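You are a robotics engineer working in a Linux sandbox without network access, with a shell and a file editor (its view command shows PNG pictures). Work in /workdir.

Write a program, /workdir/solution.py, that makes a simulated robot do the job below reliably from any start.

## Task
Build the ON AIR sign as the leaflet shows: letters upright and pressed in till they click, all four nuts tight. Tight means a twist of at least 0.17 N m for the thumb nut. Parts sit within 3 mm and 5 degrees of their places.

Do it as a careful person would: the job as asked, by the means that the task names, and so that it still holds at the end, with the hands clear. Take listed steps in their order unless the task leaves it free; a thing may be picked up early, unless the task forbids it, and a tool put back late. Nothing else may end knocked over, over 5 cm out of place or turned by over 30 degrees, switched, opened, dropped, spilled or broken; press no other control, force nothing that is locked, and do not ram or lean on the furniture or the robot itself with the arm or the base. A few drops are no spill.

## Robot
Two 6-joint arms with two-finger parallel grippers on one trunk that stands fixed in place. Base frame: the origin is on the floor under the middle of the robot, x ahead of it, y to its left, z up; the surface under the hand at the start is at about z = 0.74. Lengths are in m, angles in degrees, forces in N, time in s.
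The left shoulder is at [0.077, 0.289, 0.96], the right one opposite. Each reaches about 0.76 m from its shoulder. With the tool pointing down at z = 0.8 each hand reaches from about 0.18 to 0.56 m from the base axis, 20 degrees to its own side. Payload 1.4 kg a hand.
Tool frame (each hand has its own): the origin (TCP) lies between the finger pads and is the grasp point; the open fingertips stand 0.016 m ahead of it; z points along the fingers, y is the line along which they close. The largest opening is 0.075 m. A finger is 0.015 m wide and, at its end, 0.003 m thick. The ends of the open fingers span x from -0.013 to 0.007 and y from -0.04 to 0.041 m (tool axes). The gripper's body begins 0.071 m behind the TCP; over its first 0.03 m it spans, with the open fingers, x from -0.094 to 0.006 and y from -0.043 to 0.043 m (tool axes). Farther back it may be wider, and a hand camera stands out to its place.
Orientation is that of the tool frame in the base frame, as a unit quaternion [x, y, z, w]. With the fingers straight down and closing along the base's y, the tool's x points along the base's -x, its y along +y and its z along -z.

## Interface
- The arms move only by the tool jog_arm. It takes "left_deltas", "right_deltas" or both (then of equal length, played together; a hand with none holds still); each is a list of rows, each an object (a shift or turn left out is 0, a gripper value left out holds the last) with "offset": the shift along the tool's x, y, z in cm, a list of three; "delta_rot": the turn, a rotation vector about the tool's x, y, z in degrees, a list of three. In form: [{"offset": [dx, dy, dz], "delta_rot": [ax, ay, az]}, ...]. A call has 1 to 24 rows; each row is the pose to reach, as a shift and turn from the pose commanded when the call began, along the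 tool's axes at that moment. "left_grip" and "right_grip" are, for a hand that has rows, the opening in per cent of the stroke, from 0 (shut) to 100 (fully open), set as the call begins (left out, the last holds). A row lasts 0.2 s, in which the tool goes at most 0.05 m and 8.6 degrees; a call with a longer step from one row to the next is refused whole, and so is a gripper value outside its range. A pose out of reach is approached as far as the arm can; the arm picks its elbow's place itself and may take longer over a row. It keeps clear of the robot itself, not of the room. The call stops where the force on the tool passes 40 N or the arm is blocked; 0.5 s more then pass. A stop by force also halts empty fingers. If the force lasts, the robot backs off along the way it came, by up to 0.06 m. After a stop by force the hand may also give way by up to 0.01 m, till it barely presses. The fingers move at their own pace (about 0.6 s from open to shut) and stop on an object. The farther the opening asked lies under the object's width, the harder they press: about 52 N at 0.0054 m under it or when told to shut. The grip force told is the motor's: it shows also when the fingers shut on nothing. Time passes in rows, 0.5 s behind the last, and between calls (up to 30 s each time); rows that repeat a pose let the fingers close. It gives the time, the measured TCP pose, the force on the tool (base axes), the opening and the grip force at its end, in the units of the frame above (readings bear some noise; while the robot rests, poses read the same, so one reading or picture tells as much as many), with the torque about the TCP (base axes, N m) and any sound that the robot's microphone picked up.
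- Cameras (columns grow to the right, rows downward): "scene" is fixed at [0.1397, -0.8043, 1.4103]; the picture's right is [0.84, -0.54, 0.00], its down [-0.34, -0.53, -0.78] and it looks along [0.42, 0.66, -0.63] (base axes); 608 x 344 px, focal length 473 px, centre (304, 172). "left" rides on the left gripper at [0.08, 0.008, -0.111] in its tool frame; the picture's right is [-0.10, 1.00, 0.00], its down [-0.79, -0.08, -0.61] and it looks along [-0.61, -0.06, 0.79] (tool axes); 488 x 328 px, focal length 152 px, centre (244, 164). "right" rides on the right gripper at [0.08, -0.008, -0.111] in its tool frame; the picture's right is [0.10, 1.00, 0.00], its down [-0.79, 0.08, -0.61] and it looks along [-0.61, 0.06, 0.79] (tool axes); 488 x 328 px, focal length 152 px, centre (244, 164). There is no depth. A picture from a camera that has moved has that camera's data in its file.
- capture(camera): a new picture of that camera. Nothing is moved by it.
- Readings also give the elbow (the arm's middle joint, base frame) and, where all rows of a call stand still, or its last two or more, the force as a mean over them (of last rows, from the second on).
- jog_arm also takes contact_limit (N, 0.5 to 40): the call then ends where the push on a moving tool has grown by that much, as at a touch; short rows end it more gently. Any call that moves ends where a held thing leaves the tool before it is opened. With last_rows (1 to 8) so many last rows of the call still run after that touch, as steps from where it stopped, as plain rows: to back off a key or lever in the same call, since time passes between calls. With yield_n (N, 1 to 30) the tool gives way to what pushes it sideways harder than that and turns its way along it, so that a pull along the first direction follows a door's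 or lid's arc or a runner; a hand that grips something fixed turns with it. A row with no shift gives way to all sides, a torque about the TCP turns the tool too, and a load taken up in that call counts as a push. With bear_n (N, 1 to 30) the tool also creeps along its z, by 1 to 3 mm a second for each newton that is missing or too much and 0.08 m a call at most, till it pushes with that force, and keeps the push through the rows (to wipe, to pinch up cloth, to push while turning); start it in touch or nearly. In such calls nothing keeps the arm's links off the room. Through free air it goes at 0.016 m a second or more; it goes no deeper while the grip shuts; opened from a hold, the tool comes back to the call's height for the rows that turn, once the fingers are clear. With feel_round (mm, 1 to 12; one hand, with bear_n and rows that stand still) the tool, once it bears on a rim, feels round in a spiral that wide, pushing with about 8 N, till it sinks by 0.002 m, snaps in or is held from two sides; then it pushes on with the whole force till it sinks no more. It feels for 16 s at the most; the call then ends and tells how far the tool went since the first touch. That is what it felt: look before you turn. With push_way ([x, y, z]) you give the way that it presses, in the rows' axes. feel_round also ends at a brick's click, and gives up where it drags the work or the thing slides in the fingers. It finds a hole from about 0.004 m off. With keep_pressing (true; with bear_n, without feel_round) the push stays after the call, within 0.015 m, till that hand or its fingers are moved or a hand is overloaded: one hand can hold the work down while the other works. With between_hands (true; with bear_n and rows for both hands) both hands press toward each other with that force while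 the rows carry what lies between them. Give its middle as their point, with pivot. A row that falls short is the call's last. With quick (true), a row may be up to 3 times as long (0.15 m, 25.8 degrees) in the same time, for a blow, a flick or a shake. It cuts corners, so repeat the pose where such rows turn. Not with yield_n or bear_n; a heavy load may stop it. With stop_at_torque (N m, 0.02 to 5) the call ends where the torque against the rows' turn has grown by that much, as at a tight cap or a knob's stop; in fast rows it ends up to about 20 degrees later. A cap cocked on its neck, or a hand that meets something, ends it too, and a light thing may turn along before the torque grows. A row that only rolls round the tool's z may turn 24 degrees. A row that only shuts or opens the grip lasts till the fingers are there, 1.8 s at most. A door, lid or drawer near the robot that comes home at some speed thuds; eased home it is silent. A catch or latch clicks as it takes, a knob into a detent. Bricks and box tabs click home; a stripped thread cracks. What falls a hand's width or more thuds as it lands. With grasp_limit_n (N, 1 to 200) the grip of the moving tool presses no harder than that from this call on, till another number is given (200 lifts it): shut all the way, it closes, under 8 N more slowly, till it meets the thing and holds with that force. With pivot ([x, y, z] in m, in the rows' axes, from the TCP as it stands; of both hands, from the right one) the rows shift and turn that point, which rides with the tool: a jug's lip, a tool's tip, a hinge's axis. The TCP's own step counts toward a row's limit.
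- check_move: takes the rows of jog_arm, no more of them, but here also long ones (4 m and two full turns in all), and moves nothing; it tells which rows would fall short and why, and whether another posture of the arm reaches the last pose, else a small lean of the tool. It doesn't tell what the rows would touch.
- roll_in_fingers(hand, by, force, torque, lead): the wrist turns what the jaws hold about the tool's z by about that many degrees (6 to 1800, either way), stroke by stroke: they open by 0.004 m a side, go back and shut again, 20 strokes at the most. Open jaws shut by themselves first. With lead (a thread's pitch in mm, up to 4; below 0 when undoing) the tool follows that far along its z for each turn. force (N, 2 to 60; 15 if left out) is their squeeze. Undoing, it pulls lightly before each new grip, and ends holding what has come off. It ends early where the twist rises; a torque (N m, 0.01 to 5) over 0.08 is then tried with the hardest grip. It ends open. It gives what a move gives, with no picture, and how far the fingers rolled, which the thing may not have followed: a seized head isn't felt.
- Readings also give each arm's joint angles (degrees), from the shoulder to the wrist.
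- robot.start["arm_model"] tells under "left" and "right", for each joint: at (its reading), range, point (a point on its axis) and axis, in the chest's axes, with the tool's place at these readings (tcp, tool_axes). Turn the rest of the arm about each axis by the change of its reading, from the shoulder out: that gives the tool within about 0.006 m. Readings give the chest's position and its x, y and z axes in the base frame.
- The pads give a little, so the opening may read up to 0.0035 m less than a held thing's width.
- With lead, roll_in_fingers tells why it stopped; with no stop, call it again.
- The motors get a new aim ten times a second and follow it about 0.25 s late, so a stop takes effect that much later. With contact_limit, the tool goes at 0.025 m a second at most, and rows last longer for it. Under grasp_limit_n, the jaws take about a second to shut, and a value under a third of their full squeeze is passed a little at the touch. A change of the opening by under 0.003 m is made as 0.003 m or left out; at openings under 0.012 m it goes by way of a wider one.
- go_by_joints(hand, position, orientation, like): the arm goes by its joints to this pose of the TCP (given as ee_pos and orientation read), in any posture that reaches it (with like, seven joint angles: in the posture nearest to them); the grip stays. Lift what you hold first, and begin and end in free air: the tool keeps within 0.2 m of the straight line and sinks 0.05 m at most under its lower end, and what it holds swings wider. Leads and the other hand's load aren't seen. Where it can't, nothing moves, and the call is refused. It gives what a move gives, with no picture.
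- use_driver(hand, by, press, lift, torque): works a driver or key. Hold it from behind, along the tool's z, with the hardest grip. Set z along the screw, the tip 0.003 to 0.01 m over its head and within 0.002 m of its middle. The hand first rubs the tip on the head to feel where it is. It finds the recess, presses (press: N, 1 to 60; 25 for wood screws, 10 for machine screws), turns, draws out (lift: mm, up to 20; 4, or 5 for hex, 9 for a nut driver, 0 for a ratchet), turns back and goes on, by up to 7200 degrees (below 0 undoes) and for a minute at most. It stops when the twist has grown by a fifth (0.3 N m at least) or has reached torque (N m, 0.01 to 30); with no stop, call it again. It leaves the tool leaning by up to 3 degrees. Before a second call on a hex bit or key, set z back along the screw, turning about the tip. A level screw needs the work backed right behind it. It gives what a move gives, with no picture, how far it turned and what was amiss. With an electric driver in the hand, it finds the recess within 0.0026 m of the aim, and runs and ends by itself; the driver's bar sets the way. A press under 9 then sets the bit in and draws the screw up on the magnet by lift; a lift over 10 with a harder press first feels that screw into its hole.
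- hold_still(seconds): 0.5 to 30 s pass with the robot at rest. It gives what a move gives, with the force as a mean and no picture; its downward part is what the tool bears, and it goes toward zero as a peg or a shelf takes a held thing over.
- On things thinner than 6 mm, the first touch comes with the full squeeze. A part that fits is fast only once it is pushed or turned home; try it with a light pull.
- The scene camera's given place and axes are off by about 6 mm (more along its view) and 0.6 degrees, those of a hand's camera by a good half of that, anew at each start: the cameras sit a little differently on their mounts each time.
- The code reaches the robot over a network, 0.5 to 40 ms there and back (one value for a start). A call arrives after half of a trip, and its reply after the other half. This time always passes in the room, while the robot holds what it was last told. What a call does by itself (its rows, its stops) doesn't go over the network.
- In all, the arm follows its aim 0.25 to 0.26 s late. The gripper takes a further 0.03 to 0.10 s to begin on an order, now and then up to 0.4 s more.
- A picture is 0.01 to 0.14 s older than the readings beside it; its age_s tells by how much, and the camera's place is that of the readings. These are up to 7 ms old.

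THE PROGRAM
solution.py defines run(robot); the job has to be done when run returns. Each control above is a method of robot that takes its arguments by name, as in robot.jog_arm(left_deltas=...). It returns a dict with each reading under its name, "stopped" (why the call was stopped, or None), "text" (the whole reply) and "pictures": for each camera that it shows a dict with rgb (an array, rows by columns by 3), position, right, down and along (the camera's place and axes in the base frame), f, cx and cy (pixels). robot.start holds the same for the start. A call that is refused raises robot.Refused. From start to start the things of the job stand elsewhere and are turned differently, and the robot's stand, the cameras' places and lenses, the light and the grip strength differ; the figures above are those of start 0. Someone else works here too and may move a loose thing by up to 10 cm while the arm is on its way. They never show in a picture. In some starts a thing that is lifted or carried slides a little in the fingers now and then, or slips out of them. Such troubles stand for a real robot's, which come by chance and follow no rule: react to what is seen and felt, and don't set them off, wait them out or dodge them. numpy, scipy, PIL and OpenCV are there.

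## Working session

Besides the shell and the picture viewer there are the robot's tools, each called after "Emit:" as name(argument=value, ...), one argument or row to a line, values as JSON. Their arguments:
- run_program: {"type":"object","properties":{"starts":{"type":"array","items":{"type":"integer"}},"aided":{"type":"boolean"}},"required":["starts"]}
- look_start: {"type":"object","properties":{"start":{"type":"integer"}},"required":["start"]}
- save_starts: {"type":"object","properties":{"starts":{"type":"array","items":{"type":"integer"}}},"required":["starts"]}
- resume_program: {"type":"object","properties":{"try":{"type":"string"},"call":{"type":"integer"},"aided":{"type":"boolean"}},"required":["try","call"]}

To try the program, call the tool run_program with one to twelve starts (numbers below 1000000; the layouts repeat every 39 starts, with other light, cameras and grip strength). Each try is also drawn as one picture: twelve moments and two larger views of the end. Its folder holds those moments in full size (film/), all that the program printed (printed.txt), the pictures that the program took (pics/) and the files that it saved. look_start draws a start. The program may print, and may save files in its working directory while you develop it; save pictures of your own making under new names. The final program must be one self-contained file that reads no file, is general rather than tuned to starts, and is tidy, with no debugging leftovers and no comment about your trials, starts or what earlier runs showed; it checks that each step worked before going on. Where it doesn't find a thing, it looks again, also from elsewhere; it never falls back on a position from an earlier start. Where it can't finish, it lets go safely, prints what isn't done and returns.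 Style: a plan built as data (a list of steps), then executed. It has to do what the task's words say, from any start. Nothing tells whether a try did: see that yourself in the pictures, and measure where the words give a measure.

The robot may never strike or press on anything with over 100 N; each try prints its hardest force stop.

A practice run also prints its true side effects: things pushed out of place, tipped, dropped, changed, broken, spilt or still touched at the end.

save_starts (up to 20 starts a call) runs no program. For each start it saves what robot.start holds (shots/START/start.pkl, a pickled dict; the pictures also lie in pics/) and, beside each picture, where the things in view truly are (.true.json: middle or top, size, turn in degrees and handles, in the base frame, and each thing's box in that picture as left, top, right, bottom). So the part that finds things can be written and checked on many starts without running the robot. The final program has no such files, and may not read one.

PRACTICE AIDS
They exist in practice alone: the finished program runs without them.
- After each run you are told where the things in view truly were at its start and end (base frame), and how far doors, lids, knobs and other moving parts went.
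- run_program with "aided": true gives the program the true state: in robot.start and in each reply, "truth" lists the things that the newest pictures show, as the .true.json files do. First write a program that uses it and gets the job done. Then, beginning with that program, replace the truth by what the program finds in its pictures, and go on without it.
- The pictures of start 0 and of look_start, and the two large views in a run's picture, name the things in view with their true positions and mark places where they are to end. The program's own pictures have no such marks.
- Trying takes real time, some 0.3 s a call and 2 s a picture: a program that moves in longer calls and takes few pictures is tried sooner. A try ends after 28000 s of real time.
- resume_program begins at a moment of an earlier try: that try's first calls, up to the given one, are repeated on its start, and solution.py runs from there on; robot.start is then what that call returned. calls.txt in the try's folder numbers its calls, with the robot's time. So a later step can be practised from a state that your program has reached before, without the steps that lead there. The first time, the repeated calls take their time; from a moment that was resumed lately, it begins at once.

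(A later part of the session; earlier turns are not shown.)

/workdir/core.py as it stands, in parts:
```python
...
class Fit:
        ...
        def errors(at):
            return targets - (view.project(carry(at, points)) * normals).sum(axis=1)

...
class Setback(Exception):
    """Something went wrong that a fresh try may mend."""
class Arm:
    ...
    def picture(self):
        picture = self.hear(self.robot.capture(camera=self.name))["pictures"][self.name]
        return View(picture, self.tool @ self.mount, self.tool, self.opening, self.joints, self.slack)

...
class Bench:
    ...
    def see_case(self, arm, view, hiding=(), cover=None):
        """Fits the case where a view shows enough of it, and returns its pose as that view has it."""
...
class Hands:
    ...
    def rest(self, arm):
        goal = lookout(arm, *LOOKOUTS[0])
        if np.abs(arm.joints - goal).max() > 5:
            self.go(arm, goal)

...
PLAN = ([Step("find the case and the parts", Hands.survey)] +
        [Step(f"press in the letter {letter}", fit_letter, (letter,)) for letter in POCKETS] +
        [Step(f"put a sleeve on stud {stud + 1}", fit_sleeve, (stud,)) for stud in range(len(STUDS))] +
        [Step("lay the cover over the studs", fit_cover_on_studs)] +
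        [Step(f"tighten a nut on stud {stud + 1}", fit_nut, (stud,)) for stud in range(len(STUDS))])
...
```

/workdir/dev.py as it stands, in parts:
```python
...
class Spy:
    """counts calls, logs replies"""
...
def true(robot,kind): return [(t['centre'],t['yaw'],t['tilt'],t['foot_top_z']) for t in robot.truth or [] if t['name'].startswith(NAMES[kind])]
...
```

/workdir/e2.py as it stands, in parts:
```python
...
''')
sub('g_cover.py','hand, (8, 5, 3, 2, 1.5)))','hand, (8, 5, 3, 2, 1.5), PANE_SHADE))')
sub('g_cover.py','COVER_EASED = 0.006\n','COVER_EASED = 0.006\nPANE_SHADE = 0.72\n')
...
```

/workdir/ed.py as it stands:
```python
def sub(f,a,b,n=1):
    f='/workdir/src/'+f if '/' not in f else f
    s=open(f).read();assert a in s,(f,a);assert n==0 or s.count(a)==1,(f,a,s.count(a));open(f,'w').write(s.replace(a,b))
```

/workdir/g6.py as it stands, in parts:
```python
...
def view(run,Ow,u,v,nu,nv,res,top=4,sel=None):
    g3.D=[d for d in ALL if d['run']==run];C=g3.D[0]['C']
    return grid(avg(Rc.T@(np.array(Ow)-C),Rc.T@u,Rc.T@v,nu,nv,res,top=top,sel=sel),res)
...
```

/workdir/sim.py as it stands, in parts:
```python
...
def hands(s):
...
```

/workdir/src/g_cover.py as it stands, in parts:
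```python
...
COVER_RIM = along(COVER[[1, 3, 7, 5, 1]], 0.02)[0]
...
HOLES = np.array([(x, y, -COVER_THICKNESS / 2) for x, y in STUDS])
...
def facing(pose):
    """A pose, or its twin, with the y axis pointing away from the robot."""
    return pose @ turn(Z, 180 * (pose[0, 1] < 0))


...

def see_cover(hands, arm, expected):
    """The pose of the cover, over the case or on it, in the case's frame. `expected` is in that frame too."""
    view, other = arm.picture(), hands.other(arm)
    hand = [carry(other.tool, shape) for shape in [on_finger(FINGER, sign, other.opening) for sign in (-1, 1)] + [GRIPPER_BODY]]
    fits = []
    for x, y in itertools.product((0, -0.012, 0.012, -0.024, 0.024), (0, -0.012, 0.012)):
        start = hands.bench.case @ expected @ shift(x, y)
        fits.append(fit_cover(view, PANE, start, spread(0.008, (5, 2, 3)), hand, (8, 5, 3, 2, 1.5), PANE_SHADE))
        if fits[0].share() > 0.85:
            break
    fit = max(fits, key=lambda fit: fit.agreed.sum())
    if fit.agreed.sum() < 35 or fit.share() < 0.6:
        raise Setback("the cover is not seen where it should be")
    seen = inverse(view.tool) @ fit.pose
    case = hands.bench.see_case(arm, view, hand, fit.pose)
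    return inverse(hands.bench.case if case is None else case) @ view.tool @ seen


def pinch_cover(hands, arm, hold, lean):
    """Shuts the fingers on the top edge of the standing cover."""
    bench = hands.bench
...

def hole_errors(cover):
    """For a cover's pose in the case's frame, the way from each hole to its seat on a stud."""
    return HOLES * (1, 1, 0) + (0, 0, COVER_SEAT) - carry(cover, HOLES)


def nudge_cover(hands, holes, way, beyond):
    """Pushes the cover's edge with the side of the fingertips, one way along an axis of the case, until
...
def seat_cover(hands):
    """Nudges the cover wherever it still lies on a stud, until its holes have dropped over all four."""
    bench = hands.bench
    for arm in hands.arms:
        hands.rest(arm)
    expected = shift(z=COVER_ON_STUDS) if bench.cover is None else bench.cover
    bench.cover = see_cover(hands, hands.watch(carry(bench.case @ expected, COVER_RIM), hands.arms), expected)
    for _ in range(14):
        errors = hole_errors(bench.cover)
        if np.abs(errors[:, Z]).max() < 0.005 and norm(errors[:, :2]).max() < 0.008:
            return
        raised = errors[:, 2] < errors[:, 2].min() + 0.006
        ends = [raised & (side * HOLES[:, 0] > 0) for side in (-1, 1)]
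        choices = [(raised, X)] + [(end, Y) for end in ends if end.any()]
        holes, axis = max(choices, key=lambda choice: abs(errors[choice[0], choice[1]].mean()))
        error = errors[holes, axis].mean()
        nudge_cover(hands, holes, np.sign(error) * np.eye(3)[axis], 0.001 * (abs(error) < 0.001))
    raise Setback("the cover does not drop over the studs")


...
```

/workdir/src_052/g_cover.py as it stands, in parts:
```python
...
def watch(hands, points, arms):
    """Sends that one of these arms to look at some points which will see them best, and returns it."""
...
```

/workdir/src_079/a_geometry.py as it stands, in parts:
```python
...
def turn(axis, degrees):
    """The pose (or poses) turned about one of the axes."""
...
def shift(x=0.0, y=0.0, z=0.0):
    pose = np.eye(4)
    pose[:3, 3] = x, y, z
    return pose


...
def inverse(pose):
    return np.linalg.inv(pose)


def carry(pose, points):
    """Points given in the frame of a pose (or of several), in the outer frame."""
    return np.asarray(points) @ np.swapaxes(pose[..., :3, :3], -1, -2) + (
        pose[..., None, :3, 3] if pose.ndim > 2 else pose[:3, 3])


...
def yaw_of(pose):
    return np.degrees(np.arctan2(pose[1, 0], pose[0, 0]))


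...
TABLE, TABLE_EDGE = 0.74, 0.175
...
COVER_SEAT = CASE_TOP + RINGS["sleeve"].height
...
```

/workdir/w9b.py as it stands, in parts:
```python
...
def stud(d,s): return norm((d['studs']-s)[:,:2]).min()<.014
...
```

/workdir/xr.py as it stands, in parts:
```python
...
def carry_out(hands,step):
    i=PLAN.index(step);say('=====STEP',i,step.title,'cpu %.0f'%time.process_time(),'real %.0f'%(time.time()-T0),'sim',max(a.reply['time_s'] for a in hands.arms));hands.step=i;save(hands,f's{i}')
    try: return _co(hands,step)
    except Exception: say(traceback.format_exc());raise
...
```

```bash
cd /workdir && cat src/c_arm.py
```

```text
# ---------------------------------------------------------------------------------------------
# An arm: its true pose, and moves that allow for the friction in its joints
# ---------------------------------------------------------------------------------------------

# How an arm differs from its readings: the joints' offsets, their give per N m of the arm's own weight,
# the slack in the base joint, and the misplacement of the arm's foot and of the tool.
OFFSET, GIVE, SLACK, FOOT, TOOL = slice(0, 6), slice(6, 12), 12, slice(13, 19), slice(19, 25)
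FAULT_MEAN = np.r_[np.zeros(6), 0, 0.08, 0.05, 0.7, 1.7, 0, 0.1, 0.01, 0, -0.004, 0, -1.0, 0, np.zeros(6)]
FAULT_SIGMA = np.r_[1, 1, 1, 2.5, 1.5, 2.5, 1e-3, 0.06, 0.06, 0.4, 0.7, 1e-3, 0.06,
                    0.008, 0.008, 0.008, 0.7, 1.0, 0.1, 4e-4, 4e-4, 4e-4, 0.2, 0.2, 0.2]
LAG = np.array([0.11, 0.7, 0.45, 0.38, 0.18, 0.22])
STIFFNESS = np.radians([80.0, 80, 80, 10, 10, 10])
MOST_GIVE = 9.3
TOUCH_FORCE, FRICTION_FORCE = 2.2, 7.0
GIVE_PER_NEWTON = 0.00011
AIM_SCATTER = 0.00085
ROW_SHIFT, ROW_TURN, ROWS = 0.044, 7.5, 24
OVERREACH, STRETCHED_ELBOW = 3, 24
SMALL_PART = circle(0.015, 0.01, 4)


class Setback(Exception):
    """Something went wrong that a fresh try may mend."""


class Arm:
    def __init__(self, robot, name):
        self.robot, self.name, self.side = robot, name, SIDES[name]
        self.fault = FAULT_MEAN.copy()
        self.mount = camera_mount(self.side)
        self.lead = np.zeros(6)
        self.slack = 0.0
        self.load = None
        self.heard_click = False
        self.note(robot.start)

    def hear(self, reply):
        self.heard_click |= any(sound in reply.get("text", "").partition("heard:")[2] for sound in ("snap", "click"))
        return reply

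    def note(self, reply):
        """Takes in the readings of a reply."""
        reading = frame(Rotation.from_quat(reply[self.name + "_orientation"]).as_matrix(), reply[self.name + "_ee_pos"])
        joints = backward(self.side, reading)
        self.joints = joints if np.isfinite(joints).all() else np.delete(reply[self.name + "_joint angles"], 2)
        self.opening = reply[self.name + "_gripper_width"]
        self.clamping = reply[self.name + "_grip_force"] > 3 and self.opening > 0.001
        self.force = np.array(reply.get(self.name + "_mean force", reply[self.name + "_wrist_force"]))
        self.twist = reply[self.name + "_ft_torque"][Z]
        self.reply = self.hear(reply)
        return reply

    def true_pose(self, joints, fault=None, slack=None):
        """Where the tool is when the joints read so."""
        fault = self.fault if fault is None else fault
        bent = joints + fault[OFFSET] + fault[GIVE] * gravity_load(self.side, joints)
        bent[..., 0] -= fault[SLACK] * (self.slack if slack is None else slack)
        foot = shift(*foot_of(self.side))
        return foot @ small_motion(fault[FOOT]) @ inverse(foot) @ forward(self.side, bent)[0] @ small_motion(fault[TOOL])

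    @property
    def tool(self):
        return self.true_pose(self.joints)

    def joints_for(self, tool, slack=0.0):
        """The readings at which the tool truly has a pose (or each of several)."""
        foot = shift(*foot_of(self.side))
        ideal = foot @ inverse(foot @ small_motion(self.fault[FOOT])) @ tool @ inverse(small_motion(self.fault[TOOL]))
        bent = backward(self.side, ideal)
        joints = bent - self.fault[OFFSET]
        for _ in range(2):
            joints = bent - self.fault[OFFSET] - self.fault[GIVE] * gravity_load(self.side, joints)
        joints[..., 0] += self.fault[SLACK] * slack
        return joints

    def joints_near(self, tool):
        """The readings for a tool pose, which is drawn in a little if it lies just beyond the arm's reach."""
        inward = (foot_of(self.side) - place_of(tool)) * (1, 1, 0)
        pulls = np.array([shift(*pull * inward / norm(inward)) for pull in np.arange(0, 0.013, 0.001)])
        choices = self.joints_for(pulls @ tool, self.slack)
        return choices[np.argmax(choices[:, 2] > STRETCHED_ELBOW)]

    def jacobian(self):
        """The tool's shift and turn (base axes, radians) per radian of each joint."""
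        poses = forward(self.side, self.joints + np.vstack([np.zeros(6), 0.01 * np.eye(6)]))[0]
        turns = Rotation.from_matrix(poses[1:, :3, :3] @ poses[0, :3, :3].T).as_rotvec()
        return np.c_[place_of(poses[1:]) - place_of(poses[0]), turns].T / np.radians(0.01)

    def send(self, aims, opening=None, pace=1.0, rest=1, **options):
        """Moves the joints' aims through these values; tells whether they were all reached."""
        aim, rows = self.joints + self.lead, []
        if not len(aims) or not np.isfinite(aims).all():
            raise Setback("a place is out of reach")
        for target in aims:
            start = rows[-1] if rows else aim
            probe = forward(self.side, np.linspace(start, target, 9))[0]
            steps = as_step(inverse(probe[:-1]) @ probe[1:])
            count = 8 * max(norm(steps[:, :3]).max() / ROW_SHIFT, norm(steps[:, 3:]).max() / ROW_TURN) / pace
            rows += list(np.linspace(start, target, int(count) + 2)[1:])
        rows += [rows[-1]] * rest
        if opening is not None:
            options[self.name + "_grip"] = float(np.clip(100 * opening / STROKE, 0, 100))
        for first in range(0, len(rows), ROWS):
            batch = np.array(rows[first:first + ROWS])
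            steps = as_step(inverse(forward(self.side, aim)[0]) @ forward(self.side, batch)[0])
            options[self.name + "_deltas"] = [{"offset": list(100 * s[:3]), "delta_rot": list(s[3:])} for s in steps]
            reply = self.note(self.robot.jog_arm(**options))
            if reply["stopped"] or "out of reach" in reply["text"]:
                self.lead = np.zeros(6)
                return False
            aim = batch[-1]
        self.lead = aim - self.joints
        return True

    def follow(self, path, trust=1.0, **options):
        """Moves the joints through these readings, each aim leading by what its joint will lag. `trust` is the
        share of the remaining error that is put down to bias, and so is allowed for from now on."""
        last, lead, aims = self.joints, self.lead, []
        for joints in np.clip(path, JOINT_LOW + 1, JOINT_HIGH - 1):
            moves = np.abs(joints - last) > 0.012
            lead = np.where(moves, np.sign(joints - last) * LAG, lead)
            self.slack = np.clip(self.slack + (joints[0] - last[0]) / 0.1, -1, 1) if moves[0] else self.slack
            aims += [last + lead] * bool(not aims and moves.any()) + [np.where(moves, joints, last) + lead]
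            last = np.where(moves, joints, last)
        done = self.send(aims, **options)
        self.slack = np.clip(self.slack + (self.joints[0] - last[0]) / 0.1, -1, 1)
        weight = COVER_WEIGHT if self.load and self.load.kind == "cover" else 0
        if done and abs(self.force[2] + weight) < TOUCH_FORCE and norm(self.force[:2]) < FRICTION_FORCE:
            self.lead += trust * (lead.clip(-LAG, LAG) - self.lead)
        return done

    def line(self, goal, start=None, spacing=0.012):
        """The readings along the straight way to a tool pose."""
        start = self.tool if start is None else start
        step = as_step(inverse(start) @ goal)
        return self.joints_for(between(start, goal, 1 + int(max(norm(step[:3]) / spacing, norm(step[3:]) / 6))), self.slack)

    def glide(self, goal, **options):
        path = self.line(goal)
        if joint_room(path).min() < -OVERREACH:
            raise Setback("a place is out of reach")
        return self.follow(path, **options)

    def way_up(self, joints, level):
        """The postures from one straight up to a level, drawn in toward the arm's foot as far as its reach demands."""
        tool = self.true_pose(joints)
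        inward = (foot_of(self.side) - place_of(tool))[:2]
        for pull in np.arange(0, 0.2, 0.01) if tool[2, 3] < level else ():
            path = self.line(shift(*(pull * inward / norm(inward)), level - tool[2, 3]) @ tool, tool)
            if strain(path[-1]) < np.inf and joint_room(path).min() > 0:
                return np.vstack([joints, path])
        return joints[None]

    def rise(self, height):
        if height > 0:
            self.follow(self.way_up(self.joints, self.tool[2, 3] + height))

    def miss(self, goal, points=SMALL_PART):
        """How far these points on the tool lie from where a goal has them: sideways, and up or down."""
        errors = carry(self.tool, points) - carry(goal, points)
        return np.array([norm(errors[:, :2]).max(), abs(errors[:, 2].mean())])

    def grip(self, opening, force=200):
        """Opens or shuts the fingers where they are."""
        self.send([self.joints + self.lead], opening, rest=0, grasp_limit_n=force)

    def holds_load(self):
        return max(0.001, self.load.width - 0.006) < self.opening < self.load.width + 0.003

    def give_under(self, force, point):
        """How far beyond the joints their aims must lie for the tool to push so at a point."""
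        wrench = np.r_[force, np.cross(point - place_of(self.tool), force)]
        return self.jacobian().T @ wrench / STIFFNESS

    def picture(self):
        picture = self.hear(self.robot.capture(camera=self.name))["pictures"][self.name]
        return View(picture, self.tool @ self.mount, self.tool, self.opening, self.joints, self.slack)

    def aim_view(self, view):
        """Gives a view of this arm the pose that the calibration now tells."""
        view.tool = self.true_pose(view.joints, slack=view.slack)
        view.camera = view.tool @ self.mount
        return view

    def learn_mount(self, views):
        """Finds the camera's true place on the hand from the fingers in its pictures."""
        covariance = spread(0.003, 0.3)
        for view in views + views[:1]:
            fit = fit_fingers(self.aim_view(view), covariance + spread(3e-4, 0.01))
            if fit.agreed.min() >= 8:
                self.mount = inverse(fit.pose) @ view.camera
                covariance = inverse(inverse(covariance) + fit.information)


class Descent:
    """A way down to a tool pose. It rocks the tool slightly about some of its points, so that shoulder,
    elbow and wrist all keep moving: a joint that barely moves sticks, and spoils the landing."""
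    HOP = 0.014
    ROCKS = np.linspace(-2.5, 2.5, 21)

    def __init__(self, arm, goal, points=SMALL_PART):
        self.arm, self.goal, self.points, self.doubt = arm, goal, points, 6.0
        joints = arm.joints_near(goal)
        self.heading = turn(Z, -arm.side * joints[0])
        slopes = np.array([arm.joints_near(shift(*step) @ goal) - joints for step in -1e-4 * np.eye(3)]) / 1e-4
        top, hop, bottom = (arm.joints_for(self.pose(height, self.ROCKS)) for height in (0.021, self.HOP, -0.013))
        margins = (np.abs(hop - joints)[:, 1:4] / (AIM_SCATTER * norm(slopes.T)[1:4])).min(axis=1)
        merits = np.where(np.minimum(joint_room(top), joint_room(bottom)) > 1, margins.clip(max=5), -9)
        self.rock = self.ROCKS[np.argmax(merits - 0.5 * np.abs(self.ROCKS) - np.minimum(strain(hop), 9))]

    def pose(self, height, rock):
        pivot = shift(*carry(self.goal, self.points).mean(axis=0)) @ self.heading
        return shift(z=height) @ pivot @ turn(Y, rock * height / self.HOP) @ inverse(pivot) @ self.goal

    def go(self, height, trust=0.0, **options):
        joints = self.arm.joints_near(self.pose(height, self.rock))
        if joint_room(joints) < -OVERREACH or not self.arm.follow([joints], trust, **options):
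            raise Setback("the arm was stopped on its way down")

    @property
    def borne(self):
        return self.arm.force[2] > TOUCH_FORCE

    @property
    def height(self):
        """How far above the goal the tool is, allowing for its give under a push."""
        rise = carry(self.arm.tool, self.points) - carry(self.goal, self.points)
        return rise[:, 2].mean() + GIVE_PER_NEWTON * self.arm.force[2]

    def alight(self, tolerance, height=0.0):
        """Hops down to a height until it is met, sideways and vertically; tells whether it was."""
        for attempt in range(8):
            trust = self.doubt / (self.doubt + 1)
            self.doubt = trust + 0.08
            self.go(height + self.HOP)
            self.go(height, trust, pace=0.15, rest=2)
            if (self.arm.miss(self.pose(height, self.rock), self.points) < np.array(tolerance) * (1 + 0.15 * attempt)).all():
                return True
            if self.borne and self.height > height + 0.004:
                break
        return False

    def lean(self):
        """Pushes straight down a little: a far-stretched arm is too soft to feel a touch otherwise."""
        push = self.arm.give_under(np.array([0, 0, -TOUCH_FORCE]), carry(self.arm.tool, self.points).mean(axis=0))
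        self.arm.send([self.arm.joints + self.arm.lead + push], pace=0.15, rest=2)

    def sink(self, heights, enough):
        """Goes down through some heights until something bears the tool or it is low enough; returns its height."""
        for height in heights:
            self.go(height, pace=0.08, rest=2)
            if not self.borne and self.height > max(height + 0.003, enough):
                self.lean()
            if self.borne or self.height < enough:
                break
        return self.height

    def touch(self, tolerance, enough=-1.0):
        """Goes down until something bears the tool or a height is passed; returns the height reached."""
        if self.alight((tolerance, 0.004), 0.006) or not self.borne:
            if self.sink((-0.005, -0.009, -0.013), enough) >= enough and not self.borne:
                raise Setback("nothing was felt where something should be")
        return self.height


class Calibration:
    """A Kalman filter over both arms' faults and the case's x, y and yaw, fed with views of the case."""
    JITTER = spread(3e-4, 0.07)

    def __init__(self, arms):
        self.arms = arms
        self.state = np.r_[np.tile(FAULT_MEAN, len(arms)), np.zeros(3)]
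        self.covariance = np.diag(np.r_[np.tile(FAULT_SIGMA, len(arms)), 1, 1, 100] ** 2)
        self.probes = np.r_[np.tile(FAULT_SIGMA, len(arms)), 1e-3, 1e-3, 0.1] * 0.01

    @staticmethod
    def case_at(state):
        return shift(*state[-3:-1], TABLE) @ turn(Z, state[-1])

    @property
    def case(self):
        return self.case_at(self.state)

    def fault_of(self, arm, state):
        return state[:-3].reshape(len(self.arms), -1)[self.arms.index(arm)]

    def loosen_case(self, distance, degrees, pose=None):
        """Allows for the case having been moved, to about a pose if one is given."""
        self.covariance[-3:, -3:] += np.diag([distance, distance, degrees]) ** 2
        if pose is not None:
            self.state[-3:] = *place_of(pose)[:2], yaw_of(pose)

    def predict(self, arm, view, state):
        """The case in the tool's frame, its slopes by the state, and its scatter from the arm's jitter."""
        def seen(at):
            return inverse(arm.true_pose(view.joints, self.fault_of(arm, at), view.slack)) @ self.case_at(at)

        case = seen(state)
        slopes = as_step(inverse(case) @ np.array([seen(state + probe) for probe in np.diag(self.probes)])).T / self.probes
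        lever = as_step(inverse(case) @ np.array([small_motion(step) for step in 1e-4 * np.eye(6)]) @ case).T / 1e-4
        return case, slopes, lever @ self.JITTER @ lever.T

    def doubt(self, arm, view):
        """The covariance of the case's pose in a view."""
        _, slopes, jitter = self.predict(arm, view, self.state)
        return slopes @ self.covariance @ slopes.T + jitter

    def surprise(self, arm, view, fit):
        """By how many standard deviations a fit is off: if the case has stayed put, and if it has slid."""
        error = as_step(inverse(self.case) @ fit.pose)
        scatter = self.doubt(arm, view) + 2 * inverse(fit.information + 1e-3 * np.eye(6))
        return [np.sqrt(error @ np.linalg.solve(scatter + slide, error)) for slide in (0, spread((0.1, 0.1, 0), (0, 0, 30)))]

    def update(self, arm, view, fit):
        """Learns from the case as fitted in a view, and brings the view's pose up to date."""
        measured, state = inverse(view.tool) @ fit.pose, self.state
        for _ in range(3):
            case, slopes, jitter = self.predict(arm, view, state)
            scatter = slopes @ self.covariance @ slopes.T + jitter + 2 * inverse(fit.information + 1e-3 * np.eye(6))
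            gain = self.covariance @ slopes.T @ inverse(scatter)
            state = self.state + gain @ (as_step(inverse(case) @ measured) + slopes @ (state - self.state))
        self.state, self.covariance = state, self.covariance - gain @ scatter @ gain.T
        for each in self.arms:
            each.fault = self.fault_of(each, state)
        return arm.aim_view(view).tool @ measured
```

```bash
cd /workdir && python3 - <<'E'
from ed import sub
sub('g_cover.py','''    seen = inverse(view.tool) @ fit.pose
    case = hands.bench.see_case(arm, view, hand, fit.pose)
    return inverse(hands.bench.case if case is None else case) @ view.tool @ seen
''','''    seen = inverse(view.tool) @ fit.pose
    case = hands.bench.see_case(arm, view, hand, fit.pose)
    cover = inverse(hands.bench.case if case is None else case) @ view.tool @ seen
    if hole_errors(cover)[:, Z].max() > 0.013:
        raise Setback("the cover is not seen over the studs")
    return cover
''')
sub('g_cover.py','''def hole_errors(cover):
    """For a cover's pose in the case's frame, the way from each hole to its seat on a stud."""
    return HOLES * (1, 1, 0) + (0, 0, COVER_SEAT) - carry(cover, HOLES)


''','')
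sub('g_cover.py','''def see_cover(hands, arm, expected):''','''def hole_errors(cover):
    """For a cover's pose in the case's frame, the way from each hole to its seat on a stud."""
    return HOLES * (1, 1, 0) + (0, 0, COVER_SEAT) - carry(cover, HOLES)


def see_cover(hands, arm, expected):''')
sub('g_cover.py','if np.abs(errors[:, Z]).max() < 0.005 and norm','if errors[:, Z].min() > -0.005 and norm')
E
cat > x10.py <<'E'
def seat_cover(hands):
    for arm in hands.arms: hands.rest(arm)
    w=hands.watch(carry(hands.bench.case, COVER_RIM), hands.arms);w.picture()
    c=true(hands.robot,'case')[0];t=true(hands.robot,'cover')[0]
    C=shift(*c[0][:2],TABLE)@turn(Z,yaw_of(facing(hands.bench.case)))
    print('LANDED',hands.laid,1000*carry(inverse(C),t[0]),'yaw %.1f'%((t[1]-c[1]+90)%180-90),'tilt',t[2]);raise KeyError
_lc=lay_cover
def lay_cover(h,arm):
    h.laid=(arm.name,[int(a) for a in arm.load.laying],round(1000*inverse(arm.load.pose)[0,3]));_lc(h,arm)
def run(robot):
    h=Hands(Spy(robot))
    try:
        carry_out(h,PLAN[0]);carry_out(h,PLAN[10])
    except KeyError: pass
E
python3 build.py dev.py xc.py xr.py x10.py && grep -n "^COVER_SEAT\|^STUD_TOP\|^CASE_TOP\|STUD_TOP =\|COVER_SEAT" src/a_geometry.py; sed -n 1,400p src/a_geometry.py | grep -n "=" | sed -n 1,10p >/dev/null
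```

```text
import ok
130:CASE_TOP = 0.022
137:STUD_TOP = 0.057
189:COVER_SEAT = CASE_TOP + RINGS["sleeve"].height
```

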